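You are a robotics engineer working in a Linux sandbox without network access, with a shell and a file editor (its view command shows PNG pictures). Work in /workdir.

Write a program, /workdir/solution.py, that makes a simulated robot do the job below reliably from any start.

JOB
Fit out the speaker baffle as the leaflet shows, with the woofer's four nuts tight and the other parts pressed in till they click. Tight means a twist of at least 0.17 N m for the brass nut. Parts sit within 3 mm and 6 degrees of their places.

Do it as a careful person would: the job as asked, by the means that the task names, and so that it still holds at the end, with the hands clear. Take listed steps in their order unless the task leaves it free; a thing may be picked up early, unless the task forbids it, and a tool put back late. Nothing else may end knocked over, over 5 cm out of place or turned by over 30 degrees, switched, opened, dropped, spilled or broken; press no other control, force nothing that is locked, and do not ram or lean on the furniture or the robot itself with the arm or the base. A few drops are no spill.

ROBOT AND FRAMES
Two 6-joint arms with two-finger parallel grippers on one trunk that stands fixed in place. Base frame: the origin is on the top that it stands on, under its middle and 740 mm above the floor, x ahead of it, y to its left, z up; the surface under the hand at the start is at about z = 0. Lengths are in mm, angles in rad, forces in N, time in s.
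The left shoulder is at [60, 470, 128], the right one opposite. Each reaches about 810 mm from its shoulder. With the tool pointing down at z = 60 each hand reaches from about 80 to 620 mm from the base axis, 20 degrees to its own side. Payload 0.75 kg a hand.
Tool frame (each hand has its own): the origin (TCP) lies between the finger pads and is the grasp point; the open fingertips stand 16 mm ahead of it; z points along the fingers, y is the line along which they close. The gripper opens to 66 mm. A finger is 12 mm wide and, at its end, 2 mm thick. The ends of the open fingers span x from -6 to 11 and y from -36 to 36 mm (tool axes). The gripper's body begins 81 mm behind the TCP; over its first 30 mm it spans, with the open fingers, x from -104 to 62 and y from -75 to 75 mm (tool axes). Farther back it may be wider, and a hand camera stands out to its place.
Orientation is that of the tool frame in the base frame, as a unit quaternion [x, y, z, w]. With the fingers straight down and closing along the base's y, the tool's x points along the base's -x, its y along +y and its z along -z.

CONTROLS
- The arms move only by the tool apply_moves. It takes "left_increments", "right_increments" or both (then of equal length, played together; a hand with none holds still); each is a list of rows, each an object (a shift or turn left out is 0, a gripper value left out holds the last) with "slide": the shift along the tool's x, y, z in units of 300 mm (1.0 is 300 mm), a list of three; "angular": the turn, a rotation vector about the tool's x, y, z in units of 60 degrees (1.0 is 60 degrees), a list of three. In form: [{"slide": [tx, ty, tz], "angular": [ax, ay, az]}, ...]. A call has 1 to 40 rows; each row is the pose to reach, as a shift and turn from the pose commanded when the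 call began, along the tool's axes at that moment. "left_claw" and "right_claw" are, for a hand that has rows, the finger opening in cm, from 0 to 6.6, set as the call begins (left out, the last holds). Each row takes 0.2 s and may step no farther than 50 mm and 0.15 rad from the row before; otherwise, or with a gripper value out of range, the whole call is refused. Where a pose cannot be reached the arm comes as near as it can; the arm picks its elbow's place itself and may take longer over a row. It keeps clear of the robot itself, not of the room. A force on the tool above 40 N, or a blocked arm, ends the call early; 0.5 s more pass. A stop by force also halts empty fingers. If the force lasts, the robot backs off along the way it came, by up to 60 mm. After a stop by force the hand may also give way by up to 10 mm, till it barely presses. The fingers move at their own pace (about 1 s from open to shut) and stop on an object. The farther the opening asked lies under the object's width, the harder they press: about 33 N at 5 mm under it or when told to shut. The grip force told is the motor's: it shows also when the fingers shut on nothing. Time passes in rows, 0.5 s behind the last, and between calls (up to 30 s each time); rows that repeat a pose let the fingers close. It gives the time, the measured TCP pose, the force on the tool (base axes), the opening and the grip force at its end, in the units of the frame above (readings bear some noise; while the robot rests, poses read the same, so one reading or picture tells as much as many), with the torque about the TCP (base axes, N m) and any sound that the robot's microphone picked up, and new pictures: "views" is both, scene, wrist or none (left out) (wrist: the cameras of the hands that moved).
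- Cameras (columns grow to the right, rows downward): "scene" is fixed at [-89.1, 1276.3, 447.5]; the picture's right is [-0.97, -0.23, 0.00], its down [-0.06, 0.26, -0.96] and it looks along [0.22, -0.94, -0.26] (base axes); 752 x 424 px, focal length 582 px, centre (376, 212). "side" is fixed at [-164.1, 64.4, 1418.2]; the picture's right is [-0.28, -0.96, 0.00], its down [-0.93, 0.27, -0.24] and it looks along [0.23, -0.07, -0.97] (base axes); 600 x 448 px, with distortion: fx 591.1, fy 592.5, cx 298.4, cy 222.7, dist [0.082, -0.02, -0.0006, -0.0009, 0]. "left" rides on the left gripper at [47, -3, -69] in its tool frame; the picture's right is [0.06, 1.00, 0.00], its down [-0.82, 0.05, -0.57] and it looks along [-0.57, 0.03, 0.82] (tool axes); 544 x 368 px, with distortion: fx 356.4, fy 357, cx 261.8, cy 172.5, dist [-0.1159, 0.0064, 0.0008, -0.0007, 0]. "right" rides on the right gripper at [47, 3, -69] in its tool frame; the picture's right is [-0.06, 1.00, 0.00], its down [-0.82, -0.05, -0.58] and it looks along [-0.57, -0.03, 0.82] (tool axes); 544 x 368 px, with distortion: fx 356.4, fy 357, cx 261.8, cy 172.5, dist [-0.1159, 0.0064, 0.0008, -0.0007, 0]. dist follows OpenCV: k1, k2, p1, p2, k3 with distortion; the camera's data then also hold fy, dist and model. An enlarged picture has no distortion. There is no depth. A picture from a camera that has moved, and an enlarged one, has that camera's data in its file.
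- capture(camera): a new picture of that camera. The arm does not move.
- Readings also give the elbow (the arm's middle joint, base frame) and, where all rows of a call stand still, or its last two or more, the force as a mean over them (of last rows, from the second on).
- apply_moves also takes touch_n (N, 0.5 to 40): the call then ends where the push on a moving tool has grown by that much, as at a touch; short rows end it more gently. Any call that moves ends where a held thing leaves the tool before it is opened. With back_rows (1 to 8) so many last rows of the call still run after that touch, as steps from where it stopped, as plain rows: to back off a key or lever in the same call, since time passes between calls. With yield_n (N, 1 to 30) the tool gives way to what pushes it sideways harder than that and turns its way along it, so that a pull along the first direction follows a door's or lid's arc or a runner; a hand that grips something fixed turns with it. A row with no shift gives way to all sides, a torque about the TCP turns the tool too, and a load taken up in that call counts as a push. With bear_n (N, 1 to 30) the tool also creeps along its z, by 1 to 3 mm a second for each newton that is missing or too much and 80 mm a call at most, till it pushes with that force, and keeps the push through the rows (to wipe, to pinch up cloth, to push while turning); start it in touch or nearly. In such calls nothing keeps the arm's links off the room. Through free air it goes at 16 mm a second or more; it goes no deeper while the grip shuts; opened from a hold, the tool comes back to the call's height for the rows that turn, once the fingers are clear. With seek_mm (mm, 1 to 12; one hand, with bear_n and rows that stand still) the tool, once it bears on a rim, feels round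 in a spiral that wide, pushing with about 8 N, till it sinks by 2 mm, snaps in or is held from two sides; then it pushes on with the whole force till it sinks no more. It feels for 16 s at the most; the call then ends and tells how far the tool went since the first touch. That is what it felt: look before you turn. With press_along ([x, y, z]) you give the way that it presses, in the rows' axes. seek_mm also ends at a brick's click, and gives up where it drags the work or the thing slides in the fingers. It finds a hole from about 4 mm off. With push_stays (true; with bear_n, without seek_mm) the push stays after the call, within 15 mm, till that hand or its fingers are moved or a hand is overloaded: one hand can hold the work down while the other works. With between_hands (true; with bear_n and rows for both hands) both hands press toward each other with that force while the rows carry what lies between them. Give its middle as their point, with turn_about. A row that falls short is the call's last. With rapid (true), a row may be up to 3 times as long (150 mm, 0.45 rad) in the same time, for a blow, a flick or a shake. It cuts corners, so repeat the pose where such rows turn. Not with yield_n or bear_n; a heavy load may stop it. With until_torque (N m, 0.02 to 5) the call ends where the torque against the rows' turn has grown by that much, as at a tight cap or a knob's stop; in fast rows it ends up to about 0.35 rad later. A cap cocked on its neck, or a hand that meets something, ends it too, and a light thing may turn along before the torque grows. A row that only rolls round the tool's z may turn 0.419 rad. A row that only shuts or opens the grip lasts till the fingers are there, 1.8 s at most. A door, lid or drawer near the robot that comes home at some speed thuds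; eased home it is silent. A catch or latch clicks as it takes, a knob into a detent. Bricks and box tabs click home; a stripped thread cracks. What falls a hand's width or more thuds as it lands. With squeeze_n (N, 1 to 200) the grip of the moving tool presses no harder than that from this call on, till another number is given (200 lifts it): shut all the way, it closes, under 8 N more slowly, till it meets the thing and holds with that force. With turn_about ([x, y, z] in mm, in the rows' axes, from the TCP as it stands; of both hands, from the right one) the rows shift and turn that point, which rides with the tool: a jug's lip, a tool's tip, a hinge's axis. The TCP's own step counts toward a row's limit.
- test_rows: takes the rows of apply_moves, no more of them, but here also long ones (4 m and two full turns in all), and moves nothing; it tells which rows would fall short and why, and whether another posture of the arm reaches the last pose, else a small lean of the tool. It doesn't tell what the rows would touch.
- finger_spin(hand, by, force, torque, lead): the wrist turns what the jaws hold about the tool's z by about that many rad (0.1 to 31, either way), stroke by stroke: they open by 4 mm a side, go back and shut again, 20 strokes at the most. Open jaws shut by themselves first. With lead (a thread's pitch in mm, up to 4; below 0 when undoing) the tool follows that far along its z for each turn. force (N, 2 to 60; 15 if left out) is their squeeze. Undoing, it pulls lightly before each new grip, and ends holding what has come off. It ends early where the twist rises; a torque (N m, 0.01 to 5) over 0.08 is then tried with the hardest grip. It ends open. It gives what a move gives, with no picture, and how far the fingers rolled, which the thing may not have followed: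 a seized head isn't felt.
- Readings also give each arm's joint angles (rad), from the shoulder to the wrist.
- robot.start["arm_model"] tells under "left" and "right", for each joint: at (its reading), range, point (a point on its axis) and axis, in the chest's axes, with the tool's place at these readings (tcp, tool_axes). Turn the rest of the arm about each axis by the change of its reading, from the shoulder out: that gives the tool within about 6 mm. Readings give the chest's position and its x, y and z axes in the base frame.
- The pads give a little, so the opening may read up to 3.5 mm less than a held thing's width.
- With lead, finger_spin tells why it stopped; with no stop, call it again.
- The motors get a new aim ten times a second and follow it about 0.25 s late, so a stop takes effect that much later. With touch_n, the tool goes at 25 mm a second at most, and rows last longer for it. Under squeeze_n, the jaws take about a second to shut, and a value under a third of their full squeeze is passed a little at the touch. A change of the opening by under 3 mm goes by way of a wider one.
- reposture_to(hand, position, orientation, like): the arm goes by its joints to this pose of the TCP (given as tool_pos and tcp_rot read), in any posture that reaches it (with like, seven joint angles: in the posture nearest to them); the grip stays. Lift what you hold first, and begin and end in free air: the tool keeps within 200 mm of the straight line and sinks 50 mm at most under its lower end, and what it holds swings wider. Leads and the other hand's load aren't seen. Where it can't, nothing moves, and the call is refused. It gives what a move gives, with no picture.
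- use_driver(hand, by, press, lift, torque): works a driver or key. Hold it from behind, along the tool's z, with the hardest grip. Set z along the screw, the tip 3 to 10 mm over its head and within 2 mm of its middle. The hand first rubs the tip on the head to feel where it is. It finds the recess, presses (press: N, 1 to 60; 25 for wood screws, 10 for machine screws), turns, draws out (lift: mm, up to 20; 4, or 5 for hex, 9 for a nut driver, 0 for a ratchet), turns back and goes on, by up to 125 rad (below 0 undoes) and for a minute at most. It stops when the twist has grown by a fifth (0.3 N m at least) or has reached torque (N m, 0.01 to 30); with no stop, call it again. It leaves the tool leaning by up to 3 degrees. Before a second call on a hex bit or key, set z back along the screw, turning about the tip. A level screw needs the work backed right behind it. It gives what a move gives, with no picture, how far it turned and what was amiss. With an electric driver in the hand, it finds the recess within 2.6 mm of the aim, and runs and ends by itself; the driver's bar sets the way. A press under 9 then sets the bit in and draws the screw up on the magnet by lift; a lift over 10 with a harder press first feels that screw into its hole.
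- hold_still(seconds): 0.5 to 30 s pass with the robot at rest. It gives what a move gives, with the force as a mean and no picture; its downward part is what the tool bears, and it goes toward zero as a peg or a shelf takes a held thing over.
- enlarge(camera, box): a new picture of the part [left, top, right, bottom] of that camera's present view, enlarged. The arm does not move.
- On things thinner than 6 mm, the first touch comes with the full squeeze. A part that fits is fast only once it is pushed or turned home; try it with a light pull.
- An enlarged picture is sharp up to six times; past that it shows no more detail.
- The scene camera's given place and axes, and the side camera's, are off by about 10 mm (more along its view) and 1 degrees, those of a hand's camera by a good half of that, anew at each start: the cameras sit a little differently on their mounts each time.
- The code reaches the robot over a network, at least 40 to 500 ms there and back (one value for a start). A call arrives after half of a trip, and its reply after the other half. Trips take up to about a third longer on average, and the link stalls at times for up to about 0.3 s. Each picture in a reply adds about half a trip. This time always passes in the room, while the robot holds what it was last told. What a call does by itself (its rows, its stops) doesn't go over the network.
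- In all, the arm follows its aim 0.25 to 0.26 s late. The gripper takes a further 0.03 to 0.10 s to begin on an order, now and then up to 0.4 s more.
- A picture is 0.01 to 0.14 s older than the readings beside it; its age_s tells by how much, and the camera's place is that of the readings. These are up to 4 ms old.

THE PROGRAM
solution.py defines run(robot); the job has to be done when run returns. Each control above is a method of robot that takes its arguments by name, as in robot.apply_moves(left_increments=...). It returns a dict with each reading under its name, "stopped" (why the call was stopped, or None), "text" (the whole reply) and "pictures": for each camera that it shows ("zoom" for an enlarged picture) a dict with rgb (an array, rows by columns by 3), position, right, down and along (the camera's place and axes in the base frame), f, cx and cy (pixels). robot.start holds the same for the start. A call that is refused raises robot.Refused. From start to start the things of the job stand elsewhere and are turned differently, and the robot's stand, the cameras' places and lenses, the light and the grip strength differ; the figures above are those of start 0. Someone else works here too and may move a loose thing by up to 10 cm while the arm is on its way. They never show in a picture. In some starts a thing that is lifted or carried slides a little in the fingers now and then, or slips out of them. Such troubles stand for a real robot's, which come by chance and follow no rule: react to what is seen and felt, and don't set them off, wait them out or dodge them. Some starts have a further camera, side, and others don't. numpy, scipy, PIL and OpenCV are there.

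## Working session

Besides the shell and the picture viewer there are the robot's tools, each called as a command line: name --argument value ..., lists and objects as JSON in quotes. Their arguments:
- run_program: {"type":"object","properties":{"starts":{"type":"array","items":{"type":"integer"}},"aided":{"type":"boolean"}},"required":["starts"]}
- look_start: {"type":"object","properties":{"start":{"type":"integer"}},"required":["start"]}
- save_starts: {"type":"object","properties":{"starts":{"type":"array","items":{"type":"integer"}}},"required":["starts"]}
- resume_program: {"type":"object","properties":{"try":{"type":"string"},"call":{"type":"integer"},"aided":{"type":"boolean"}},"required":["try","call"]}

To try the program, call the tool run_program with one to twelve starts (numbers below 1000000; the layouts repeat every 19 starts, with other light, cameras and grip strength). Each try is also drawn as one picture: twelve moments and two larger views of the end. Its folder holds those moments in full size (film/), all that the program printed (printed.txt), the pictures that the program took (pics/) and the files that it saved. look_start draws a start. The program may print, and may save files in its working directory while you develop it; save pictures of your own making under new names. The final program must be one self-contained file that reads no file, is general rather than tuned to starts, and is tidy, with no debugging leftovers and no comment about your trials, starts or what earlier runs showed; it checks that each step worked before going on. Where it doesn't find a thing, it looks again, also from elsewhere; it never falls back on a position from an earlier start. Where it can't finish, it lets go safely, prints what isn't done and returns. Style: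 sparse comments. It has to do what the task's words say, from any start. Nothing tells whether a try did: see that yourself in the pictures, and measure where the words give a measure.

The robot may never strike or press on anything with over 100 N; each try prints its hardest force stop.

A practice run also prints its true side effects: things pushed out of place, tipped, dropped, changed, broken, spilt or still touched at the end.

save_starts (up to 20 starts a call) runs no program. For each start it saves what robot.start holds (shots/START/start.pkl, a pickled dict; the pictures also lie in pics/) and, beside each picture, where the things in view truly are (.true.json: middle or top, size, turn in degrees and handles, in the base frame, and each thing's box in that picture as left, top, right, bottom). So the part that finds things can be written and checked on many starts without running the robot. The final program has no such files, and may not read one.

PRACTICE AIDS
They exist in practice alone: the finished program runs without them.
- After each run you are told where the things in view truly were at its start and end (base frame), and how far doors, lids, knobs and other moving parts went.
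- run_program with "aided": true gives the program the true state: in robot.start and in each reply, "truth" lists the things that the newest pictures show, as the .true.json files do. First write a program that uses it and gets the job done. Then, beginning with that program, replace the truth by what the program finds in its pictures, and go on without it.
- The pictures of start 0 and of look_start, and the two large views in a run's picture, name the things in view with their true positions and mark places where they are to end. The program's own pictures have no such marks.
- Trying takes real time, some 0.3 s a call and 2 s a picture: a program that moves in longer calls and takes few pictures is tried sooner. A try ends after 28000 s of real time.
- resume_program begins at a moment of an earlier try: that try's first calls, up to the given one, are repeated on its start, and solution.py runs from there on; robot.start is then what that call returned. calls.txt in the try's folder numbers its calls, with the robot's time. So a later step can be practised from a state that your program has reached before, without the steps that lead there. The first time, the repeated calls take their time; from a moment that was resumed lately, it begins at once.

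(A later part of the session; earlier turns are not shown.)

```bash
cd /workdir; cat src/a_math.py src/b_shape.py src/c_kin.py src/d_view.py
```

```text
"""Fits out the speaker baffle as its leaflet shows. Lengths are in mm, angles in rad."""
import contextlib
import functools
import itertools
import math
from collections import namedtuple

import cv2
import numpy as np
from scipy import ndimage, optimize
from scipy.spatial.transform import Rotation

cv2.setNumThreads(1)

DEG = math.pi / 180
EX, EY, UP = np.eye(3)


def vec(*values):
    return np.array(values, float)


def norm(v):
    return float(np.linalg.norm(v))


def unit(v):
    return v / max(norm(v), 1e-9)


def wrap(angle, period=2 * math.pi):
    return (angle + period / 2) % period - period / 2


def angle_between(a, b):
    return math.acos(np.clip(unit(a) @ unit(b), -1, 1))


def spin(rotvec):
    return cv2.Rodrigues(np.asarray(rotvec, float))[0]


def rotvec_of(matrix):
    return Rotation.from_matrix(matrix).as_rotvec()


def swing(a, b):
    """The shortest rotation that takes direction a to direction b."""
    axis = np.cross(a, b)
    if norm(axis) < 1e-9:
        axis = np.cross(a, EX if abs(a[0]) < 0.9 else EY)
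    return spin(unit(axis) * angle_between(a, b))


class Pose:
    def __init__(self, R=None, p=(0, 0, 0)):
        self.R = np.eye(3) if R is None else R
        self.p = np.array(p, float)

    def __matmul__(self, other):
        if isinstance(other, Pose):
            return Pose(self.R @ other.R, self.R @ other.p + self.p)
        return np.asarray(other, float) @ self.R.T + self.p

    def inv(self):
        return Pose(self.R.T, -self.R.T @ self.p)

    def shifted(self, shift):
        return Pose(self.R, self.p + shift)

    def nudged(self, step):
        return Pose(spin(step[3:]) @ self.R, self.p + step[:3])

    def minus(self, other):
        return np.r_[self.p - other.p, rotvec_of(self.R @ other.R.T)]

    @property
    def axis(self):
        return self.R[:, 2]

    @property
    def yaw(self):
        return math.atan2(self.R[1, 0] - self.R[0, 1], self.R[0, 0] + self.R[1, 1])

    @property
    def tilt(self):
        return angle_between(self.axis, UP)


def flat(x, y, z, yaw=0.0):
    return Pose(spin(UP * yaw), (x, y, z))


def corner_gap(a, b):
    """The distance from a corner, from the distances beyond its two faces."""
    return np.hypot(np.maximum(a, 0), np.maximum(b, 0)) + np.minimum(np.maximum(a, b), 0)


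class Shape:
    """A thing's edges and the solids that hide them, in its own frame (z up, foot at z = 0)."""

    def __init__(self):
        self.points, self.tangents = np.zeros((0, 3)), np.zeros((0, 3))
        self.barrels, self.rods, self.blocks = [], [], []

    def edge(self, points, tangents):
        self.points = np.vstack([self.points, points])
        self.tangents = np.vstack([self.tangents, np.broadcast_to(tangents, np.shape(points))])
        return self

    def line(self, a, b, pitch=3.0):
        a, b = np.array(a, float), np.array(b, float)
        n = max(2, round(norm(b - a) / pitch))
        return self.edge(a + np.outer((np.arange(n) + 0.5) / n, b - a), unit(b - a))

    def ring(self, r, z, at=(0, 0), pitch=3.0):
        a = np.linspace(0, 2 * math.pi, max(8, round(2 * math.pi * r / pitch)), endpoint=False)
        c, s = np.cos(a), np.sin(a)
        return self.edge(np.c_[at[0] + r * c, at[1] + r * s, z + 0 * a], np.c_[-s, c, 0 * a])

    def frame(self, half, z, at=(0, 0), pitch=3.0):
        corners = [(at[0] + i * half[0], at[1] + j * half[1], z) for i, j in ((1, 1), (-1, 1), (-1, -1), (1, -1))]
        for a, b in zip(corners, corners[1:] + corners[:1]):
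            self.line(a, b, pitch)
        return self

    def rod(self, r, z0, z1, at=(0, 0), rims=(0, 1), pitch=3.0):
        self.rods.append((*at, r, z0, z1))
        self.barrels.append((*at, r, z0, z1, pitch))
        for end in rims:
            self.ring(r, (z0, z1)[end], at, pitch)
        return self

    def block(self, half, z0, z1, at=(0, 0), rims=(0, 1), pitch=3.0):
        self.blocks.append((at[0] - half[0], at[1] - half[1], z0, at[0] + half[0], at[1] + half[1], z1))
        for end in rims:
            self.frame(half, (z0, z1)[end], at, pitch)
        if z1 - z0 > 10:
            for i, j in itertools.product((-1, 1), repeat=2):
                x, y = at[0] + i * half[0], at[1] + j * half[1]
                self.line((x, y, z0 + 1), (x, y, z1 - 1), pitch)
        return self

    def outline(self, eye):
        """Edge points and tangents that an eye at this place sees."""
        points, tangents = [self.points], [self.tangents]
        for x, y, r, z0, z1, pitch in self.barrels:
            d = math.hypot(eye[0] - x, eye[1] - y)
            n = int((z1 - z0) / pitch)
            if n and d > r and math.sqrt(d * d - r * r) > 0.2 * abs(eye[2] - z1):
                z = z0 + (np.arange(n) + 0.5) / n * (z1 - z0)
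                for side in (-1, 1):
                    a = math.atan2(eye[1] - y, eye[0] - x) + side * math.acos(r / d)
                    points.append(np.c_[np.full(n, x + r * math.cos(a)), np.full(n, y + r * math.sin(a)), z])
                    tangents.append(np.tile(UP, (n, 1)))
        points, tangents = np.vstack(points), np.vstack(tangents)
        seen = ~self.hides(points, eye, -0.15)
        return points[seen], tangents[seen]

    def hides(self, points, eye, margin):
        """Which points lie behind the solids, grown by the margin."""
        ray = eye - points
        ray = np.where(np.abs(ray) < 1e-6, 1e-6, ray)
        hidden = np.zeros(len(points), bool)
        if self.rods:
            x, y, r, z0, z1 = np.array(self.rods).T[:, :, None]
            dx, dy = points[:, 0] - x, points[:, 1] - y
            a = ray[:, 0] ** 2 + ray[:, 1] ** 2
            mid = -(dx * ray[:, 0] + dy * ray[:, 1]) / a
            half = np.sqrt(np.maximum(mid ** 2 - (dx ** 2 + dy ** 2 - (r + margin) ** 2) / a, 0))
            s0, s1 = (z0 - margin - points[:, 2]) / ray[:, 2], (z1 + margin - points[:, 2]) / ray[:, 2]
            enter = np.maximum(np.maximum(mid - half, np.minimum(s0, s1)), 0)
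            hidden |= (enter < np.minimum(np.minimum(mid + half, np.maximum(s0, s1)), 1)).any(0)
        for box in self.blocks:
            s0, s1 = (np.array(box[:3]) - margin - points) / ray, (np.array(box[3:]) + margin - points) / ray
            hidden |= np.maximum(np.minimum(s0, s1).max(1), 0) < np.minimum(np.maximum(s0, s1).min(1), 1)
        return hidden

    def distance(self, points):
        """Each point's distance from the solids, negative inside."""
        x0, y0, z0, x1, y1, z1, r = np.array([(x, y, z0, x, y, z1, r) for x, y, r, z0, z1 in self.rods]
                                             + [(*box, 0) for box in self.blocks]).T[:, :, None]
        x, y, z = points.T
        level = corner_gap(np.maximum(x0 - x, x - x1), np.maximum(y0 - y, y - y1)) - r
        return corner_gap(level, np.maximum(z0 - z, z - z1)).min(0)


class Linkage:
    """One arm's kinematics: waist, shoulder, elbow, forearm roll, wrist pitch, wrist roll."""

    JOINTS = [0, 1, 3, 4, 5, 6]

    def __init__(self, model, chest):
        points = np.array(model['point']) + chest
        self.shoulder = points[1]
        self.upper = norm(points[3] - points[1])
        self.fore = norm(points[5] - points[3])
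        self.hand = norm(np.add(model['tcp'], chest) - points[5])
        self.crank = angle_between(points[3] - points[1], UP) * np.sign(model['at'][1] + 0.2) - model['at'][1]
        mirror = np.sign(model['axis'][0][2])
        self.signs = vec(mirror, 1, 1, mirror, 1, mirror)
        self.limits = np.sort(np.array(model['range'])[self.JOINTS] * self.signs[:, None], axis=1)

    def links(self, q):
        """Elbow, wrist, the joints' axes and the tool's pose."""
        waist = spin(UP * q[0])
        elbow = self.shoulder + waist @ vec(math.sin(q[1] + self.crank), 0, math.cos(q[1] + self.crank)) * self.upper
        fore = waist @ spin(EY * (q[1] + q[2]))
        wrist = elbow + fore[:, 2] * self.fore
        rolled = fore @ spin(UP * q[3])
        R = rolled @ spin(EY * q[4]) @ spin(UP * q[5])
        axes = np.array([UP, waist[:, 1], waist[:, 1], fore[:, 2], rolled[:, 1], R[:, 2]])
        return elbow, wrist, axes, Pose(R, wrist + R[:, 2] * self.hand)

    def forward(self, q):
        return self.links(q)[3]

    def inverse(self, tool, margin=0.0):
        """Joint angles, elbow up, or None where the pose is out of reach."""
        d = tool.p - tool.axis * self.hand - self.shoulder
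        span = norm(d)
        if not abs(self.upper - self.fore) < span < self.upper + self.fore:
            return None
        q = np.zeros(6)
        q[0] = math.atan2(d[1], d[0])
        inner = math.acos((self.upper ** 2 + span ** 2 - self.fore ** 2) / (2 * self.upper * span))
        q[1] = angle_between(d, UP) - inner - self.crank
        q[2] = math.acos((span ** 2 - self.upper ** 2 - self.fore ** 2) / (2 * self.upper * self.fore)) + self.crank
        M = (spin(UP * q[0]) @ spin(EY * (q[1] + q[2]))).T @ tool.R
        q[3:] = math.atan2(M[1, 2], M[0, 2]), math.acos(np.clip(M[2, 2], -1, 1)), math.atan2(M[2, 1], -M[2, 0])
        inside = (q >= self.limits[:, 0] + margin).all() and (q <= self.limits[:, 1] - margin).all()
        return q if inside else None


class View:
    """A picture with its lens, its camera's pose and the pixels that the fingers cover."""

    def __init__(self, picture, pose):
        self.rgb, self.pose = picture['rgb'], pose
        self.f = vec(picture['f'], picture.get('fy', picture['f']))
        self.centre = vec(picture['cx'], picture['cy']) - 0.5
        self.dist = np.array(picture.get('dist', np.zeros(5)), float)
        self.size = vec(*self.rgb.shape[1::-1])
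        self.blind = np.zeros(self.rgb.shape[:2], np.uint8)

    @property
    @functools.lru_cache(4)
    def tone(self):
        return np.sqrt(self.rgb.astype(np.float32) + 4) * 16

    def lens(self, local):
        xy = local[..., :2] / np.maximum(local[..., 2:], 1.0)
        x, y = xy[..., 0], xy[..., 1]
        r2 = np.minimum(x * x + y * y, 2.0)
        k1, k2, p1, p2, _ = self.dist
        gain = 1 + k1 * r2 + k2 * r2 * r2
        bent = [x * gain + 2 * p1 * x * y + p2 * (r2 + 2 * x * x), y * gain + 2 * p2 * x * y + p1 * (r2 + 2 * y * y)]
        return np.stack(bent, -1) * self.f + self.centre

    def pixels(self, points):
        return self.lens((points - self.pose.p) @ self.pose.R)

    def rays(self, pixels):
        xy = (np.reshape(pixels, (-1, 1, 2)) - self.centre) / self.f
        xy = cv2.undistortPoints(xy, np.eye(3), self.dist)[:, 0]
        return np.c_[xy, np.ones(len(xy))] @ self.pose.R.T

    def ground(self, pixels, z):
        rays = self.rays(pixels)
        return self.pose.p + rays * ((z - self.pose.p[2]) / np.minimum(rays[:, 2:], -0.05))

    def grain(self, point):
        """Millimetres a pixel at that point."""
        return (point - self.pose.p) @ self.pose.axis / self.f[0]

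    def cover(self, points):
        hull = cv2.convexHull(np.clip(self.pixels(points), -2e4, 2e4).round().astype(np.int32))
        cv2.fillConvexPoly(self.blind, hull, 1)

    def sees(self, pixels, margin=2):
        inside = ((pixels > margin) & (pixels < self.size - 1 - margin)).all(-1)
        i = np.where(inside[..., None], pixels, 0).round().astype(int)
        return inside & (self.blind[i[..., 1], i[..., 0]] == 0)

    def sample(self, image, pixels):
        pixels = pixels.astype(np.float32)
        return cv2.remap(image, pixels[..., 0], pixels[..., 1], cv2.INTER_LINEAR, borderMode=cv2.BORDER_REPLICATE)

    def colours(self, points):
        """The logarithms of red, green and blue at those of the points that are in view."""
        pixels = self.pixels(points)
        x, y = pixels[self.sees(pixels)].round().astype(int).T
        return np.log(self.rgb[y, x] + 8.0)

    def discoloured(self, kind, pose):
        """Whether a part of a bright colour fails to show that colour there."""
        colours = self.colours(pose @ (0.85 * kind.shape.points + UP * 0.075 * kind.height))
        return kind.tint in (BRASS, COPPER) and len(colours) > 0 and np.percentile(colours @ kind.tint, 80) < 0.45

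    def edges(self, pieces, pose, others=()):
        """The visible edge points of rigidly joined pieces, their pixels and their directions there."""
        placed = [(shape, pose @ place) for shape, place in pieces]
        all_points, all_tangents = [], []
        for shape, place in placed:
            points, tangents = shape.outline(place.inv() @ self.pose.p)
            points, tangents = place @ points, tangents @ place.R.T
            seen = self.sees(self.pixels(points))
            for other, at in placed + list(others):
                if other is not shape or at is not place:
                    back = at.inv()
                    seen &= ~other.hides(back @ points, back @ self.pose.p, 0.7)
            all_points.append(points[seen])
            all_tangents.append(tangents[seen])
        points = np.vstack(all_points)
        pixels = self.pixels(points)
        along = self.pixels(points + 0.01 * np.vstack(all_tangents)) - pixels
        return points, pixels, along / (np.linalg.norm(along, axis=1, keepdims=True) + 1e-12)

    def steps(self, pixels, along, span):
        """Offsets and strengths of the picture's edges across each model edge."""
        across = along[:, ::-1] * (1, -1)
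        offsets = np.arange(-span - 2, span + 3)
        line = pixels[:, None] + offsets[:, None] * across[:, None]
        tones = [self.sample(self.tone, line + k * along[:, None]) for k in (-1.5, 0, 1.5)]
        tone = sum(tones) / 3
        step = np.linalg.norm(tone[:, 2:] - tone[:, :-2], axis=2) / 3.46
        askew = (np.linalg.norm(tones[2] - tones[0], axis=2)[:, 2:-2] / 5.2) ** 2
        a, b, c = step[:, :-2], step[:, 1:-1], step[:, 2:]
        peak = (b >= a) & (b > c) & self.sees(line[:, 2:-2], 1)
        where = offsets[2:-2] + 0.5 * (a - c) / np.minimum(a - 2 * b + c, -1e-6) * peak
        return across, where, peak * sum(b ** 2 / (b ** 2 + 3 * askew + soft ** 2) for soft in (2, 6)) / 2

    def fit(self, pieces, pose, spans, trust, others=(), prior=None):
        """Pulls a model's edges onto the picture's; trust is the information matrix of the prior pose."""
        prior = prior or pose
        for span in spans:
            points, pixels, along = self.edges(pieces, pose, others)
            if len(points) < 8:
                return Fit(pose, 0.0, 0, np.zeros((6, 6)))
            across, where, power = self.steps(pixels, along, span)
            pull = np.stack([((self.pixels(points + 0.01 * e) - pixels) * across).sum(1) / 0.01 for e in np.eye(3)], 1)
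            J = np.hstack([pull, np.cross(points - pose.p, pull)])
            step, off = np.zeros(6), pose.minus(prior)
            for sigma in np.geomspace(span / 2, max(span / 6, 0.6), 5):
                miss = where - (J @ step)[:, None]
                near = power * np.exp(-0.5 * (miss / sigma) ** 2)
                total = near.sum(1)
                weight = total / (total + 0.2) / (sigma ** 2 + 1)
                info = J.T @ (J * weight[:, None])
                error = (near * miss).sum(1) / (total + 1e-9)
                step += np.linalg.solve(info + trust, J.T @ (weight * error) - trust @ (off + step))
            pose = pose.nudged(step)
        hits = (power * np.exp(-0.5 * ((where - (J @ step)[:, None]) / (span / 3)) ** 2)).max(1)
        return Fit(pose, hits.mean(), len(points), info)

    def plan(self, image, centre, half, cell):
        """The image as it lies on the level plane through centre, in cells, and which of them are in view."""
        steps = np.arange(-half, half + 1) * cell
        pixels = self.pixels(centre + np.stack(np.broadcast_arrays(steps, steps[:, None], 0), -1))
        blur = 0.4 * cell * self.f[0] / max(norm(centre - self.pose.p), 100)
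        return self.sample(cv2.GaussianBlur(image, (0, 0), min(blur, 2.5)), pixels), self.sees(pixels)

    def ridges(self, centre, half, cell):
        """The doubled directions of the edges on that plane, and where it is in view."""
        tone, seen = self.plan(self.tone, centre, half, cell)
        seen = cv2.erode(seen.astype(np.uint8), np.ones((3, 3)))
        gx, gy = cv2.Sobel(tone, -1, 1, 0) / 8, cv2.Sobel(tone, -1, 0, 1) / 8
        scale = seen / ((gx * gx + gy * gy).sum(2) + 25)
        maps = np.dstack([(gy * gy - gx * gx).sum(2) * scale, -2 * (gx * gy).sum(2) * scale, seen])
        return cv2.GaussianBlur(maps.astype(np.float32), (0, 0), 0.8)


def cast(points, eye, centre):
    """Where points appear on the level plane through centre, from there."""
    rays = points - eye
    return (eye - centre + rays * (centre[2] - eye[2]) / np.minimum(rays[:, 2:], -20))[:, :2]


def stencil_of(shape, pose, eye, centre, half, cell):
    """The counterpart of a view's ridges for a model."""
    points, tangents = shape.outline(pose.inv() @ eye)
    a, b = cast(pose @ points, eye, centre), cast(pose @ (points + 0.01 * tangents), eye, centre)
    turn = 2 * np.arctan2(*(b - a).T[::-1])
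    x, y = np.clip(np.round(a / cell).astype(int) + half, 0, 2 * half).T
    stencil = np.zeros((2 * half + 1, 2 * half + 1, 3), np.float32)
    np.add.at(stencil, (y, x), np.c_[np.cos(turn), np.sin(turn), np.full(len(turn), -0.15)])
    return stencil


def slide(views, kind, poses, centre, reach, cell):
    """Shifts each pose over the bench, by up to reach, to where its edges fit the views best; the best first."""
    half, w = math.ceil((kind.radius + 0.7 * kind.height) / cell), round(reach / cell)
    maps = [view.ridges(centre, half + w, cell) for view in views]
    shape = kind.shape if cell < 1 else kind.rough
    play = np.ones((3, 3) if len(views) > 1 else (1, 1))
    found = []
    for pose in poses:
        score = sum(cv2.dilate(cv2.matchTemplate(ridges, stencil_of(shape, pose, view.pose.p, centre, half, cell), cv2.TM_CCORR), play)
                    for view, ridges in zip(views, maps))
        _, best, _, (x, y) = cv2.minMaxLoc(score)
        found.append((best, pose.shifted(vec(x - w, y - w, 0) * cell)))
    return [pose for _, pose in sorted(found, key=lambda f: -f[0])]


Fit = namedtuple('Fit', 'pose share count info')


def merit(fit, par=0.33):
    return (fit.share - par) * fit.count


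def trust_of(shift, turn, axes=np.eye(3)):
    """An information matrix from the spreads of shift (mm) and turn (degrees) along these axes."""
    root = np.kron(np.eye(2), axes) / np.r_[np.broadcast_to(shift, 3), np.broadcast_to(turn, 3) * DEG]
    return root @ root.T


def consensus(pose, fits, trust):
    """The pose that agrees best with several fits."""
    pull = sum(fit.info @ fit.pose.minus(pose) for fit in fits)
    return pose.nudged(np.linalg.solve(sum(fit.info for fit in fits) + trust, pull))
```

```bash
cd /workdir; cat src/e_kinds.py src/f_arm.py src/g_bench.py
```

```text
BOARD_TOP, PANEL, STUD, PLATE = 9.0, 24.0, 16.0, 11.0
CORNERS = [(-53, -53), (53, 53), (53, -53), (-53, 53)]
LETTERING = [
    [(-13.1, -2.7), (-13.1, 2.7)], [(-11.4, -1.5), (-11.4, 1.5)], [(-8.6, -1.5), (-8.6, 1.5)],
    [(-7.1, 2.7), (-5.7, -2.7), (-4.4, 2.5), (-3.1, -2.7), (-1.7, 2.7)],
    [(2.9, 2.7), (1.2, -1), (4.7, -1)], [(3.8, 0.7), (3.8, -2.7)],
    [(6.1, -2.7), (6.1, 2.5), (8.5, 2.5)], [(8, 0), (9.1, -2.7)], [(10.1, 2.5), (13.1, 2.5), (11.3, -2.7)]]
# Mixes of log red, green and blue in which a part stands out from the bench.
BRASS, COPPER, BLUE, GREEN = (0.3, 0.7, -1), (1.6, -1.3, -0.3), (-1, 0, 1), (-1, 1.3, -0.3)
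DARK, GREY, LIGHT = (-0.33, -0.33, -0.33), (-0.13, -0.13, -0.13), (0.9, 0.7, 0)


class Kind:
    """A sort of thing. Grips are (turn, width) of the jaws about its axis, tips is how high over its foot
    the fingertips stop, rests are the tilts at which it may lie, period is its turn of symmetry (None if round)."""

    def __init__(self, name, shape, grips=(), tips=0, tint=None, rests=(0,), period=None, rough=None):
        self.name, self.shape, self.tips, self.tint, self.rests, self.period = name, shape, tips, tint, rests, period
        self.grips = [(turn, grips) for turn in range(0, 360, 15)] if np.isscalar(grips) else grips
        self.height = max([rod[4] for rod in shape.rods] + [block[5] for block in shape.blocks])
        self.radius = np.hypot(*shape.points[:, :2].T).max()
        self.size = max(self.radius, self.height / 2)
        self.alone, self.rough = [(shape, Pose())], rough or shape


def lathe(*rods):
    shape = Shape()
    for rod in rods:
        shape.rod(*rod, pitch=1.5)
    return shape


def baffle_shape():
    shape = Shape().block((160, 95), 0, PANEL)
    for r, at in ((52, (-82, 0)), (17.2, (42, 60)), (21.7, (34, -12))):
        shape.ring(r, PANEL, at, 2)
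    for x, y in CORNERS:
        shape.rod(2.5, PANEL, PANEL + STUD, (x - 82, y), (), 1).ring(1.7, PANEL + STUD, (x - 82, y), 0.7)
    return shape


def woofer_shape():
    shape = Shape().block((62, 62), 0, 3, pitch=2).ring(52, 3, pitch=2)
    for at in CORNERS:
        shape.ring(3.3, 3, at, 1.5)
    shape.rod(27.3, 36, 53, pitch=2).rod(24.8, 53, 58, rims=(1,), pitch=2)
    shape.rods += [(0, 0, 46, 3, 10), (0, 0, 38, 10, 20), (0, 0, 29, 20, 35)]
    return shape


def crossover_shape():
    shape = Shape().block((27, 87), 0, PLATE, pitch=2)
    shape.rod(4.9, PLATE, 26, (0, 63.5), (1,), 1.5).rod(3.4, PLATE, 22, (0, 17.9), (1,), 1.5)
    for y, r in ((-19, 11.1), (-48, 8.2)):
        shape.rod(r + 3, PLATE, 18.1, (0, y), (1,), 2).ring(r, 18.1, (0, y), 2)
    return shape.block((23, 8.9), PLATE, 15.8, (0, -75.1), (1,), 2).frame((20.1, 6.2), 15.8, (0, -75.1), 2)


def coil_shape(r, height, bore):
    shape = lathe((r, 0, 2), (r - 1.2, 2, height - 2), (r, height - 2, height))
    return shape.ring(bore, height, pitch=1).ring(bore, 0, pitch=1)


def capacitor_shape(r, height):
    return lathe((r, 0, 9.2), (r, 9.2, height - 0.8)).ring(r - 2.1, height, pitch=1.5)


def nut_shape():
    shape = Shape().rod(7.6, 0, 5.6, pitch=1).rod(10.85, 6.8, 16.2, rims=(0,), pitch=1).rod(10.33, 16.2, 17, rims=(1,), pitch=1)
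    return shape.ring(2.85, 17, pitch=0.7).ring(3.88, 0, pitch=0.7)


def port_shape():
    return lathe((17, 0, 13.7), (20, 13.7, 16.7), (17, 16.7, 66)).ring(14.5, 66, pitch=1.5).ring(14.5, 0, pitch=1.5)


def tweeter_shape():
    return lathe((21.5, 0, 9.9), (26, 9.9, 12.8), (18.3, 12.8, 27.8), (16.9, 27.8, 31))


def resistor_shape():
    shape = Shape().block((20, 6), 0, 15, pitch=1.5)
    for stroke in LETTERING:
        for a, b in zip(stroke, stroke[1:]):
            side = np.cross(unit(vec(*b, 0) - vec(*a, 0)), UP) * 0.4
            shape.line(vec(*a, 15) + side, vec(*b, 15) + side, 2.5).line(vec(*a, 15) - side, vec(*b, 15) - side, 2.5)
    return shape


def leaflet_shape():
    shape = Shape().line((-210, 0, 0), (210, 0, 0), 5)
    shape.blocks.append((-210, 0, -60, 210, 150, 300))
    return shape.line((-210, 0, 0), (-210, 0, 100)).line((210, 0, 0), (210, 0, 100))


LEAFLET = Kind('leaflet', leaflet_shape())
BOARD = Kind('board', Shape().block((380, 125), 0, BOARD_TOP, pitch=6))
BAFFLE = Kind('baffle', baffle_shape())
WOOFER = Kind('woofer', woofer_shape(), 54.6, 37, DARK, (0,), math.pi / 2)
NUT = Kind('brass nut', nut_shape(), 21.6, 5, BRASS, (0, 90, 180))
PORT = Kind('port tube', port_shape(), 34, 22, GREY, (0, 93, 180))
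TWEETER = Kind('tweeter', tweeter_shape(), 36.6, 16, GREY, (0, 180))
CROSSOVER = Kind('crossover board', crossover_shape(), [(90, 54), (270, 54)], 3, GREEN, (0,), 2 * math.pi)
LARGE_COIL = Kind('large coil', coil_shape(21, 22, 5.1), 42, 4, COPPER, (0, 90))
SMALL_COIL = Kind('small coil', coil_shape(15, 18, 3.65), 30, 4, COPPER, (0, 90))
RESISTOR = Kind('resistor', resistor_shape(), [(0, 12), (180, 12), (90, 40), (270, 40)], 8.5, LIGHT,
                (0, 90, 180), math.pi, Shape().block((20, 6), 0, 15, pitch=1.5))
SMALL_CAPACITOR = Kind('small capacitor', capacitor_shape(8, 26), 16, 12, BRASS, (0, 90, 180))
LARGE_CAPACITOR = Kind('large capacitor', capacitor_shape(11, 34), 22, 12, BLUE, (0, 90, 180))

# What carries a part, its place on that, and how far above the place it meets its hole, post or stud.
Slot = namedtuple('Slot', 'kind carrier place travel')
STEPS = [
    Slot(WOOFER, BAFFLE, flat(-82, 0, PANEL), STUD),
    *[Slot(NUT, BAFFLE, flat(x - 82, y, PANEL + 7), STUD - 7) for x, y in CORNERS],
    Slot(PORT, BAFFLE, flat(42, 60, PANEL - 13.7), 13.7),
    Slot(TWEETER, BAFFLE, flat(34, -12, PANEL - 9.9), 9.9),
    Slot(CROSSOVER, BAFFLE, flat(120, 0, PANEL), 9),
    Slot(LARGE_COIL, CROSSOVER, flat(0, 63.5, PLATE), 15),
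    Slot(SMALL_COIL, CROSSOVER, flat(0, 17.9, PLATE), 11),
    Slot(RESISTOR, CROSSOVER, flat(0, -75.1, PLATE), 4.8),
    Slot(SMALL_CAPACITOR, CROSSOVER, flat(0, -48, PLATE), 7.1),
    Slot(LARGE_CAPACITOR, CROSSOVER, flat(0, -19, PLATE), 7.1),
]
UNCLIPPED, BULKY = (WOOFER, NUT), (WOOFER, CROSSOVER)
COILS, CAPACITORS = (LARGE_COIL, SMALL_COIL), (LARGE_CAPACITOR, SMALL_CAPACITOR)


class Thing:
    """A part on the bench; seat is its pose on the baffle once it is fitted, turned is how far a nut is run down."""

    def __init__(self, kind, pose):
        self.kind, self.pose, self.seat, self.turned, self.askew = kind, pose, None, 0.0, False

    @property
    def middle(self):
        return self.pose @ (UP * self.kind.height / 2)

    def facing(self, eye):
        """How squarely an end of the part faces that point."""
        return abs(unit(eye - self.middle) @ self.pose.axis)

    def bounds(self, margin):
        points = self.pose @ self.kind.shape.points
        return np.array(list(itertools.product(*zip(points.min(0) - margin, points.max(0) + margin))))


TIP, OPEN = 15.7, 66.0
DOWN = np.diag([-1.0, 1.0, -1.0])
HOUSING = [(-60, -112), (-72, -108), (-85, -105), (-95, -100), (-106, -95), (-112, -106), (-118, -118), (-85, -140)]
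BODY = np.array([(x, y, z) for x, z in HOUSING for y in range(-24, 25, 12)]
                + [(x, y, z) for x, z in ((50, -72), (62, -85), (50, -98)) for y in (-12, 0, 12)]
                + [(x, y, -81) for x in range(-35, 30, 16) for y in range(-75, 76, 15)]
                + [(x, y, -105) for x in (-35, 0, 28) for y in (-75, -40, 0, 40, 75)], float)


class Setback(Exception):
    """A step went wrong and is to be tried anew."""


class Astray(Setback):
    """The baffle is not where it was."""


def aim(yaw, lean=0.0):
    """A tool orientation: a lean above zero lifts the camera's side."""
    return spin(UP * yaw) @ DOWN @ spin(EY * lean)


def finger_points(opening, side, depths, margin=0.0):
    return np.array([(x, side * y, TIP + margin - d) for d in depths
                     for x in (-1 - 0.37 * d - margin, 3, 8.8 + 0.2 * d + margin)
                     for y in (opening / 2 + 0.06 * d - margin, opening / 2 + 1.9 + 0.44 * d + margin)])


@functools.cache
def gripper_points(opening):
    depths = (0, 4, 9, 15, 22, 30, 40, 52, 65)
    return np.vstack([finger_points(opening, -1, depths), finger_points(opening, 1, depths), BODY])


def finger_shape(opening):
    shape = Shape()
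    for side in (-1, 1):
        y = opening / 2 - 0.1
        near, far, outer = vec(8.8, y, TIP), vec(-1, y, TIP), vec(8.8, y + 1.9, TIP)
        for a, b in ((near, far), (far, far + vec(-13, 3.5, -35)), (outer, outer + vec(4.4, 9.7, -22))):
            shape.line((a + (b - a) * 0.1) * (1, side, 1), (a + (b - a) * 0.9) * (1, side, 1), 1.2)
    return shape


def increments(poses):
    return [{'slide': (pose.p / 300).tolist(), 'angular': (rotvec_of(pose.R) / (60 * DEG)).tolist()} for pose in poses]


class Arm:
    """Moves one arm by its true, calibrated tool pose."""

    SLACK = vec(3.2, 14, 8, 2.2, 4.5, 3.2) * 1e-3
    STIFFNESS = vec(100, 250, 250, 30, 60, 10) * 1e3
    # Errors: base shift (3), joint offsets (6), sag of elbow and wrist, camera shift (3) and turn (3).
    TYPICAL = np.r_[np.zeros(9), 0.1 * DEG, 0.15 * DEG, np.zeros(6)]
    SPREAD = np.r_[1, 1, 1.5, vec(1, 0.5, 0.6, 2, 2, 2.5, 0.08, 0.25) * DEG, 5, 5, 6, np.full(3, 0.4 * DEG)]

    def __init__(self, robot, side):
        self.robot, self.side = robot, side
        self.linkage = Linkage(robot.start['arm_model'][side], vec(*robot.start['chest position']))
        self.errors, self.prior, self.trust = self.TYPICAL.copy(), self.TYPICAL.copy(), np.diag(self.SPREAD ** -2)
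        self.lag, self.load, self.held, self.snaps, self.pops = np.zeros(6), None, None, 0, 0
        self.read(robot.start)
        self.lens = picture = robot.start['pictures'][side]
        axes = Rotation.from_matrix(np.column_stack([picture['right'], picture['down'], picture['along']]))
        self.mount = self.linkage.forward(self.q).inv() @ Pose(axes.as_matrix(), picture['position'])

    def read(self, reply):
        self.q = np.array(reply[self.side + '_joint angles'])[Linkage.JOINTS] * self.linkage.signs
        finer = self.linkage.inverse(Pose(self.linkage.forward(self.q).R, reply[self.side + '_tool_pos']))
        if finer is not None and np.abs(finer - self.q).max() < 0.01:
            self.q = finer
        self.opening, self.borne = reply[self.side + '_grip_width'], reply[self.side + '_contact_force'][2]

    def bend(self, q, errors):
        elbow, wrist, axes, tool = self.linkage.links(q)
        hand = (wrist + tool.p) / 2
        moments = [np.cross(0.4 * (wrist - elbow) + hand - elbow, -UP), np.cross(hand - wrist, -UP)]
        torques = 9.81e-3 * vec(0, 0, moments[0] @ axes[2], moments[1] @ axes[3], moments[1] @ axes[4], 0)
        return errors[3:9] + torques * errors[[9, 9, 9, 10, 10, 10]]

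    def tool_at(self, q, errors=None):
        errors = self.errors if errors is None else errors
        return self.linkage.forward(q + self.bend(q, errors)).shifted(errors[:3])

    def camera_at(self, q, errors=None):
        errors = self.errors if errors is None else errors
        return self.tool_at(q, errors) @ self.mount.nudged(errors[11:])

    @property
    def tool(self):
        return self.tool_at(self.q)

    @property
    def eye(self):
        return self.mount.nudged(self.errors[11:])

    def solve(self, tool, margin=0.0):
        q = self.linkage.inverse(tool.shifted(-self.errors[:3]), margin)
        return None if q is None else q - self.bend(q, self.errors)

    def reaches(self, tool):
        """Whether the arm gets there with some play left, and clear of itself."""
        tool = tool.shifted(-self.errors[:3])
        q = self.linkage.inverse(tool, 0.1)
        if q is None or q[4] < 0.25 or q[2] - self.linkage.crank < 0.25 or abs(q[3]) > 1.5:
            return False
        elbow, wrist, _, _ = self.linkage.links(q)
        points = tool @ BODY
        for a, b in ((self.linkage.shoulder, elbow), (elbow, wrist)):
            nearest = a + np.outer(np.clip((points - a) @ (b - a) / norm(b - a) ** 2, 0, 1), b - a)
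            if np.linalg.norm(points - nearest, axis=1).min() < 55:
                return False
        return True

    def span(self, points):
        """How far out from the shoulder the points lie."""
        return np.linalg.norm((points - self.linkage.shoulder)[..., :2], axis=-1)

    def overload(self, tool, part):
        """By how much the shoulder reaches out too far to lift the part; only the woofer weighs enough."""
        lever = self.span(tool.p - 0.73 * self.linkage.hand * tool.axis)
        return lever - 520 if part and part.kind is WOOFER else -math.inf

    def call(self, control, **args):
        try:
            reply = getattr(self.robot, control)(**args)
        except self.robot.Refused as refusal:
            log('REFUSED', refusal)
            raise Setback(str(refusal)) from None
        heard = reply.get('heard') or ''
        self.snaps, self.pops = self.snaps + heard.count('snap'), self.pops + heard.count('pop')
        return reply

    def rows(self, poses, claw=None, turn=0.145, **args):
        """Moves through poses given from the commanded one, in steps that the robot takes."""
        rows = []
        for a, b in zip([Pose()] + poses, poses):
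            step = b.minus(a)
            n = math.ceil(max(norm(step[:3]) / 48, norm(step[3:]) / turn, 1))
            rows += [a.nudged(step * i / n) for i in range(1, n + 1)]
        args[self.side + '_increments'] = increments(rows)
        if claw is not None:
            args[self.side + '_claw'] = min(claw, OPEN) / 10
        reply = self.call('apply_moves', **args)
        self.read(reply)
        return reply

    def relative(self, aims):
        """The poses of these joint aims, seen from the commanded one; lag is how far that lies beyond the readings."""
        back = self.linkage.forward(self.q + self.lag).inv()
        return [back @ self.linkage.forward(q) for q in aims]

    def admits(self, tool):
        """Asks the robot whether it lets the hand come that near to its base, and a little nearer."""
        tool = tool.shifted(unit((self.linkage.shoulder - tool.p) * (1, 1, 0)) * 3)
        way = [self.solve(tool.shifted(UP * up - tool.axis * back)) for up, back in ((50, 40), (0, 40), (0, 0))]
        if any(q is None for q in way):
            return False
        way = [self.q + (way[0] - self.q) * s for s in (0.25, 0.5, 0.75)] + way
        return 'short' not in self.call('test_rows', **{self.side + '_increments': increments(self.relative(way))})['text']

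    def command(self, aims, **args):
        reply = self.rows(self.relative(aims), **args)
        self.lag = aims[-1] - self.q
        if reply['stopped'] or 'out of reach' in reply['text'] or 'bear_n' in args:
            self.lag = np.zeros(6)
        return reply

    def play(self, path, rest=0, bear=None, **args):
        """Runs through joint readings, leading each joint by its dead band; in touch, it bears down with that force more."""
        start, q, lag, aims = self.q, self.q, np.clip(self.lag, -self.SLACK, self.SLACK), []
        for goal in path:
            moves = np.abs(goal - q) > 0.0008
< truncated lines 324-365 >
...turn gap
            self.line(goal, 8)

    def bulk(self):
        """Points of the gripper and its load, in the tool's frame."""
        points = gripper_points(OPEN)
        return np.vstack([points, self.held @ self.load.kind.shape.points[::3]]) if self.load else points

    def lowest(self, tool):
        return (tool @ self.bulk())[:, 2].min()

    def raised(self, tool, level):
        """The pose lifted to clear that level, and drawn in as far as the reach asks."""
        tool = tool.shifted(UP * max(0, level - self.lowest(tool)))
        inward = unit((self.linkage.shoulder - tool.p) * (1, 1, 0))
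        for pull in range(0, 120, 5):
            q = self.solve(tool.shifted(inward * pull))
            if q is not None and q[2] - self.linkage.crank > 0.15:
                return tool.shifted(inward * pull)
        return tool

    def crossing(self, goal, level, bow):
        """Joint readings on the way up to that level, across in a bow, and down to the goal."""
        start = self.tool
        a, b = self.raised(start, level), self.raised(goal, level)
        qa, qb = self.joints(a), self.joints(b)

        def way(n):
            return [self.tool_at(qa + (qb - qa) * s).shifted(EX * bow * math.sin(math.pi * s)) for s in np.linspace(0, 1, n + 1)]

        n = math.ceil(10 * max(max(norm(v.p - u.p) / 38, norm(v.minus(u)[3:]) / 0.12, 0.1) for u, v in itertools.pairwise(way(10))))
        return (self.route(start, a, 25) if a.p[2] > start.p[2] + 1 else [],
                [self.joints(self.raised(tool, level)) for tool in way(n)[1:]],
                self.route(b, goal, 22) if b.p[2] > goal.p[2] + 1 else [])

    def roll(self, to, stride, wait, **args):
        """Turns the last joint alone; tells whether the call was stopped."""
        start = self.q + self.lag
        by = to - start[5]
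        n = math.ceil(abs(by) / stride)
        reply = self.rows([Pose()] * wait + [Pose(spin(UP * by * i / n)) for i in range(1, n + 1)], turn=0.415, **args)
        self.lag = np.zeros(6) if reply['stopped'] else np.r_[start[:5], to] - self.q
        return reply['stopped'] or ''

    def strain(self, force):
        """How far the joints give under a force straight down."""
        elbow, wrist, axes, tool = self.linkage.links(self.q + self.bend(self.q, self.errors))
        pivots = np.array([self.linkage.shoulder] * 2 + [elbow] + [wrist] * 3)
        return (np.cross(tool.p - pivots, -UP * force) * axes).sum(1) / self.STIFFNESS

    def push(self, force):
        strain = self.strain(force)
        self.command([self.q + strain + np.clip(strain * 3, -self.SLACK, self.SLACK)] * 2)

    def descend(self, goal, guided):
        """Creeps down over the goal and yields the force that it meets; it steers till it is at the guided height."""
        self.play([0.7 * self.q + 0.3 * self.joints(goal.shifted(UP * (self.tool.p[2] - goal.p[2] - 9)))])
        friction, met, sunk = [], 0, 0
        for _ in range(50):
            z = self.tool.p[2]
            here, lower = (self.joints(goal.shifted(UP * (z - goal.p[2] - depth))) for depth in (0, 1))
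            step, free = 1.5 * (lower - here), z - goal.p[2] > guided and met < 3
            if met > 3:
                # The joints give aslant, so the way that the tool has sunk under their strain is set straight.
                give = self.strain(3.5)
                step = give + sunk * (lower - here - give / (z - self.tool_at(self.q + give).p[2]))
            if self.command([self.q + self.lag + step + 0.3 * free * (here - self.q)])['stopped']:
                raise Setback('the %s hand was stopped' % self.side)
            if free or not friction:
                friction.append(self.borne)
            sunk = (z - self.tool.p[2]) * (met > 3)
            met = self.borne - np.median(friction)
            log('  crept', self.tool.p - goal.p, 'met', met, felt(self))
            yield met
            if self.borne > 32:
                return

    def relax(self, **args):
        self.command([self.q + np.clip(self.lag, -self.SLACK, self.SLACK) / 2], **args)

    def feel_in(self):
        down = -UP @ self.linkage.forward(self.q).R
        self.command([self.q + self.lag] * 5, bear_n=9, seek_mm=4, press_along=down.tolist())

    def grip(self, opening):
        self.command([self.q + self.lag], claw=opening)

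    def view(self, picture, q=None, opening=None):
        q = self.q if q is None else q
        view = View(picture, self.camera_at(q))
        for side in (-1, 1):
            view.cover(self.tool_at(q) @ finger_points(opening or self.opening, side, np.arange(0, 65, 8), 0.8))
        trace(self, view, q)
        return view

    def picture(self):
        return self.call('capture', camera=self.side)['pictures'][self.side]

    def look(self, points=None):
        """A new picture, enlarged to the given points."""
        if points is not None:
            whole = View(self.lens, self.camera_at(self.q))
            pixels = np.clip(whole.pixels(points), 0, whole.size)
            size = whole.size * np.clip((np.ptp(pixels, axis=0) / whole.size).max(), 0.2, 1)
            if size[0] < 0.7 * whole.size[0]:
                corner = np.clip((pixels.min(0) + pixels.max(0) - size) / 2, 0, whole.size - size)
                reply = self.call('enlarge', camera=self.side, box=np.r_[corner, corner + size].round().astype(int).tolist())
                return self.view(reply['pictures']['zoom'])
        return self.view(self.picture())

    def viewpoint(self, point, R, distance, rise=6 * DEG):
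        """The tool pose from which the camera sees the point a little above the fingers."""
        return Pose(R, point - R @ (self.eye @ (vec(0, -math.sin(rise), math.cos(rise)) * distance)))

    def find_fingers(self, pictures):
        """Tells from the open fingers' outline how the camera sits."""
        view = View(dict(self.lens, rgb=np.mean([p['rgb'] for p in pictures], axis=0)), self.mount)
        shape = finger_shape(OPEN)
        shade = cv2.GaussianBlur(np.log(view.rgb.max(2).astype(np.float32) + 8), (0, 0), 2)
        shifts = np.array(list(itertools.product(np.arange(-15, 16, 1.5), np.arange(-12, 13, 1.5), np.arange(-18, 19, 2))))
        pixels = view.pixels(shape.points)
        across = (view.pixels(shape.points + shape.tangents) - pixels)[:, ::-1] * (1, -1)
        middles = view.pixels(vec(3, 36, TIP - 10) * np.c_[np.ones(len(pixels)), np.sign(shape.points[:, 1]), np.ones(len(pixels))])
        across *= 4 * np.sign(((pixels - middles) * across).sum(1, keepdims=True)) / np.linalg.norm(across, axis=1, keepdims=True)
        pixels = view.pixels(shape.points + shifts[:, None])
        contrast = np.clip(view.sample(shade, pixels + across) - view.sample(shade, pixels - across), -1, 0.7).mean(1)
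        trust = trust_of(self.SPREAD[11:14], self.SPREAD[14:] / DEG)
        fit = view.fit([(shape, Pose())], Pose(p=shifts[contrast.argmax()]), (8, 5, 3, 3), trust, prior=Pose())
        lever = np.eye(6)
        lever[:3, 3:] = np.cross(self.mount.p, np.eye(3)).T
        self.prior[11:] = self.errors[11:] = (fit.pose.inv() @ self.mount).minus(self.mount)
        self.trust[11:, 11:] = trust + lever.T @ np.linalg.inv(np.linalg.inv(fit.info + trust) + np.linalg.inv(trust_of(0.4, 0.3))) @ lever


Sight = namedtuple('Sight', 'arm q seen weight')


def sight_of(arm, q, view, fit):
    """A measure of the baffle's pose relative to the camera, for the calibration."""
    spread = np.linalg.inv(fit.info + trust_of(50, 20)) * 2 + np.linalg.inv(trust_of(0.5, 0.1))
    return Sight(arm, q, view.pose.inv() @ fit.pose, np.linalg.cholesky(np.linalg.inv(spread)).T)


def calibrate(arms, sights, guess):
    """Finds the arms' errors from sights of the resting baffle; gives its pose."""
    roots = [np.linalg.cholesky(arm.trust).T for arm in arms]

    def misfit(x):
        errors = dict(zip(arms, x[3:].reshape(len(arms), -1)))
        place = flat(x[0], x[1], BOARD_TOP, x[2])
        return np.concatenate([root @ (errors[arm] - arm.prior) for arm, root in zip(arms, roots)]
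                              + [s.weight @ (s.arm.camera_at(s.q, errors[s.arm]) @ s.seen).minus(place) for s in sights])

    x = np.concatenate([guess.p[:2], [guess.yaw]] + [arm.errors for arm in arms])
    scale = np.concatenate([[5, 5, 0.02]] + [Arm.SPREAD] * len(arms))
    for loss in ('linear', 'soft_l1'):
        x = optimize.least_squares(misfit, x, x_scale=scale, loss=loss, f_scale=2, max_nfev=12).x
    log('misfit', np.abs(misfit(x)).mean(), np.abs(misfit(x)).max())
    if np.abs(misfit(x)).mean() > 3:
        raise Setback('the sights of the baffle disagree')
    for arm, errors in zip(arms, x[3:].reshape(len(arms), -1)):
        arm.errors = errors
    return flat(x[0], x[1], BOARD_TOP, x[2])


COMPASS = np.array([(math.cos(a), math.sin(a), 0) for a in np.arange(12) * math.pi / 6] + [(0, 0, 0)])


def attitudes(kind, fineness=5):
    """The orientations in which a part comes to rest."""
    step = min(15 * DEG, fineness / kind.size)
    for tilt in kind.rests:
        turns = [0] if tilt % 180 == 0 and not kind.period else np.arange(0, math.pi / 2 if kind is WOOFER else 2 * math.pi, step)
        yield from (spin(UP * turn) @ spin(EX * tilt * DEG) for turn in turns)


def resting(kind, R, x, y, ground):
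    """The pose with that orientation whose middle lies over x, y."""
    middle = R[:, 2] * kind.height / 2
    return Pose(R, (x - middle[0], y - middle[1], ground - (kind.shape.points @ R[2]).min()))


def untwisted(kind, pose):
    """The same pose of a round part, with its y axis level."""
    if kind.period:
        return pose
    return Pose(spin(UP * math.atan2(pose.axis[1], pose.axis[0])) @ spin(EY * pose.tilt), pose.p)


class Bench:
    """What is known of the things on the bench."""

    def __init__(self, arms):
        self.parts, self.board, self.baffle, self.leaflet = [], None, None, None
        self.fixtures, self.guards, self.tubs = Shape().rod(55, 0, 400, (-10, 0)), Shape(), Shape()
        for arm in arms:
            self.fixtures.rod(100, 0, 9, arm.linkage.shoulder[:2]).rod(65, 0, 170, arm.linkage.shoulder[:2])
            self.guards.rod(116, -50, 85, arm.linkage.shoulder[:2])
        for x in (-493, 493):
            self.tubs.block((92, 168), 0, 84, (x, 205)).block((80, 115), 84, 165, (x, 235))

    @property
    def things(self):
        return self.parts + [thing for thing in (self.baffle, self.board) if thing]

    @property
    def fitted(self):
        return [part for part in self.parts if part.seat]

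    @property
    def assembly(self):
        return BAFFLE.alone + [(part.kind.shape, part.seat) for part in self.fitted if part.kind is not NUT]

    def loose(self, kind):
        return [part for part in self.parts if part.kind is kind and not part.seat]

    def carrier(self, slot):
        return next(thing for thing in self.fitted + [self.baffle] if thing.kind is slot.carrier)

    def move_baffle(self, pose):
        self.baffle.pose = pose
        for part in self.fitted:
            part.pose = pose @ part.seat

    def around(self, point, reach, skip=()):
        return [thing for thing in self.things
                if thing not in skip and norm((thing.middle - point)[:2]) < thing.kind.radius + reach]

    def screens(self, point, skip):
        return [(thing.kind.shape, thing.pose) for thing in self.around(point, 200, [self.board, *skip])]

    def ground(self, points):
        """The height of the surface under each point."""
        plates, height = [(part, BOARD_TOP + PANEL) for part in self.fitted if part.kind in (WOOFER, CROSSOVER)], 0.0
        for thing, foot in [(self.board, 0), (self.baffle, BOARD_TOP)] + plates:
            box = thing.kind.shape.blocks[0]
            height = np.where((np.abs(thing.pose.inv() @ points)[..., :2] < box[3:5]).all(-1), foot + box[5], height)
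        return height

    def lay_board(self, pose):
        """Until it is seen, the leaflet is taken to stand close behind the board."""
        self.board = Thing(BOARD, pose)
        self.leaflet = Thing(LEAFLET, pose @ Pose(spin(EX * -30 * DEG), (0, 150, 2)))

    def leeway(self, points):
        """Each point's gap from the walls, the tubs and the leaflet."""
        if not self.board:
            return np.min([570 - np.abs(points[:, 1]), 430 + 0.57 * points[:, 2] - points[:, 0], points[:, 2] - 150], axis=0)
        local = self.board.pose.inv() @ points
        return np.min([750 - np.abs(local[:, 0]), self.tubs.distance(local),
                       LEAFLET.shape.distance(self.leaflet.pose.inv() @ points) - 3], axis=0)

    def room(self, points, skip=None):
        """The least gap between these points and anything else."""
        gaps = [points[:, 2].min(), self.fixtures.distance(points).min(), self.leeway(points).min()]
        for thing in self.around(points[0], 170, [skip]):
            gaps.append(thing.kind.shape.distance(thing.pose.inv() @ points).min())
        return min(gaps)

    def pinch(self, tool):
        """How far the gripper reaches into the space that the robot keeps free around its bases."""
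        return -self.guards.distance(tool @ gripper_points(OPEN)).min()

    def clearance(self, arm, tool, opening=OPEN, skip=None):
        """The room that the hand has in that pose; below zero where it cannot be there."""
        if not arm.reaches(tool) or self.leeway(arm.linkage.links(arm.solve(tool))[0][None])[0] < 10:
            return -1
        return self.room(tool @ gripper_points(min(opening, OPEN)), skip)

    def holds(self, points):
        """At which of these places a part may lie."""
        points = points * (1, 1, 0) + UP * 12
        x, y, _ = (self.board.pose.inv() @ points).T
        return (np.abs(x) < 600) & (y < 290) & (points[:, 0] > -40) & (self.leeway(points) > 4) & (self.fixtures.distance(points) > 8)

    def area(self, cell):
        grid = self.board.pose @ np.array(list(itertools.product(np.arange(-560, 561, cell), np.arange(-360, 241, cell), [12.0])))
        return grid[self.holds(grid)]

    def spots(self, thing, arm):
        """Free, flat places within the arm's reach where a part can be set down."""
        size = thing.kind.size
        spots = self.area(20 if size < 40 else 12)
        heights, span = self.ground(spots[:, None] + COMPASS * min(size + 12, 38)), arm.span(spots)
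        spots[:, 2] = heights.max(1)
        spots = spots[(np.ptp(heights, axis=1) == 0) & (spots[:, 2] <= BOARD_TOP) & (spots[:, 0] > 90) & (span > 220) & (span < 575)]
        return [spot for spot in spots if self.room(spot + COMPASS * min(size + 25, 60) + UP * 12, thing) > 2]

    def takes(self, thing, pose):
        """Whether a part set down in that pose has room all round."""
        low, high = Thing(thing.kind, pose).bounds(0)[[0, -1]]
        xs, ys = (np.linspace(a, b, math.ceil((b - a) / 20) + 1) for a, b in zip(low[:2], high[:2]))
        return self.room(np.array(list(itertools.product(xs, ys, [low[2] + 12]))), thing) > 8
```

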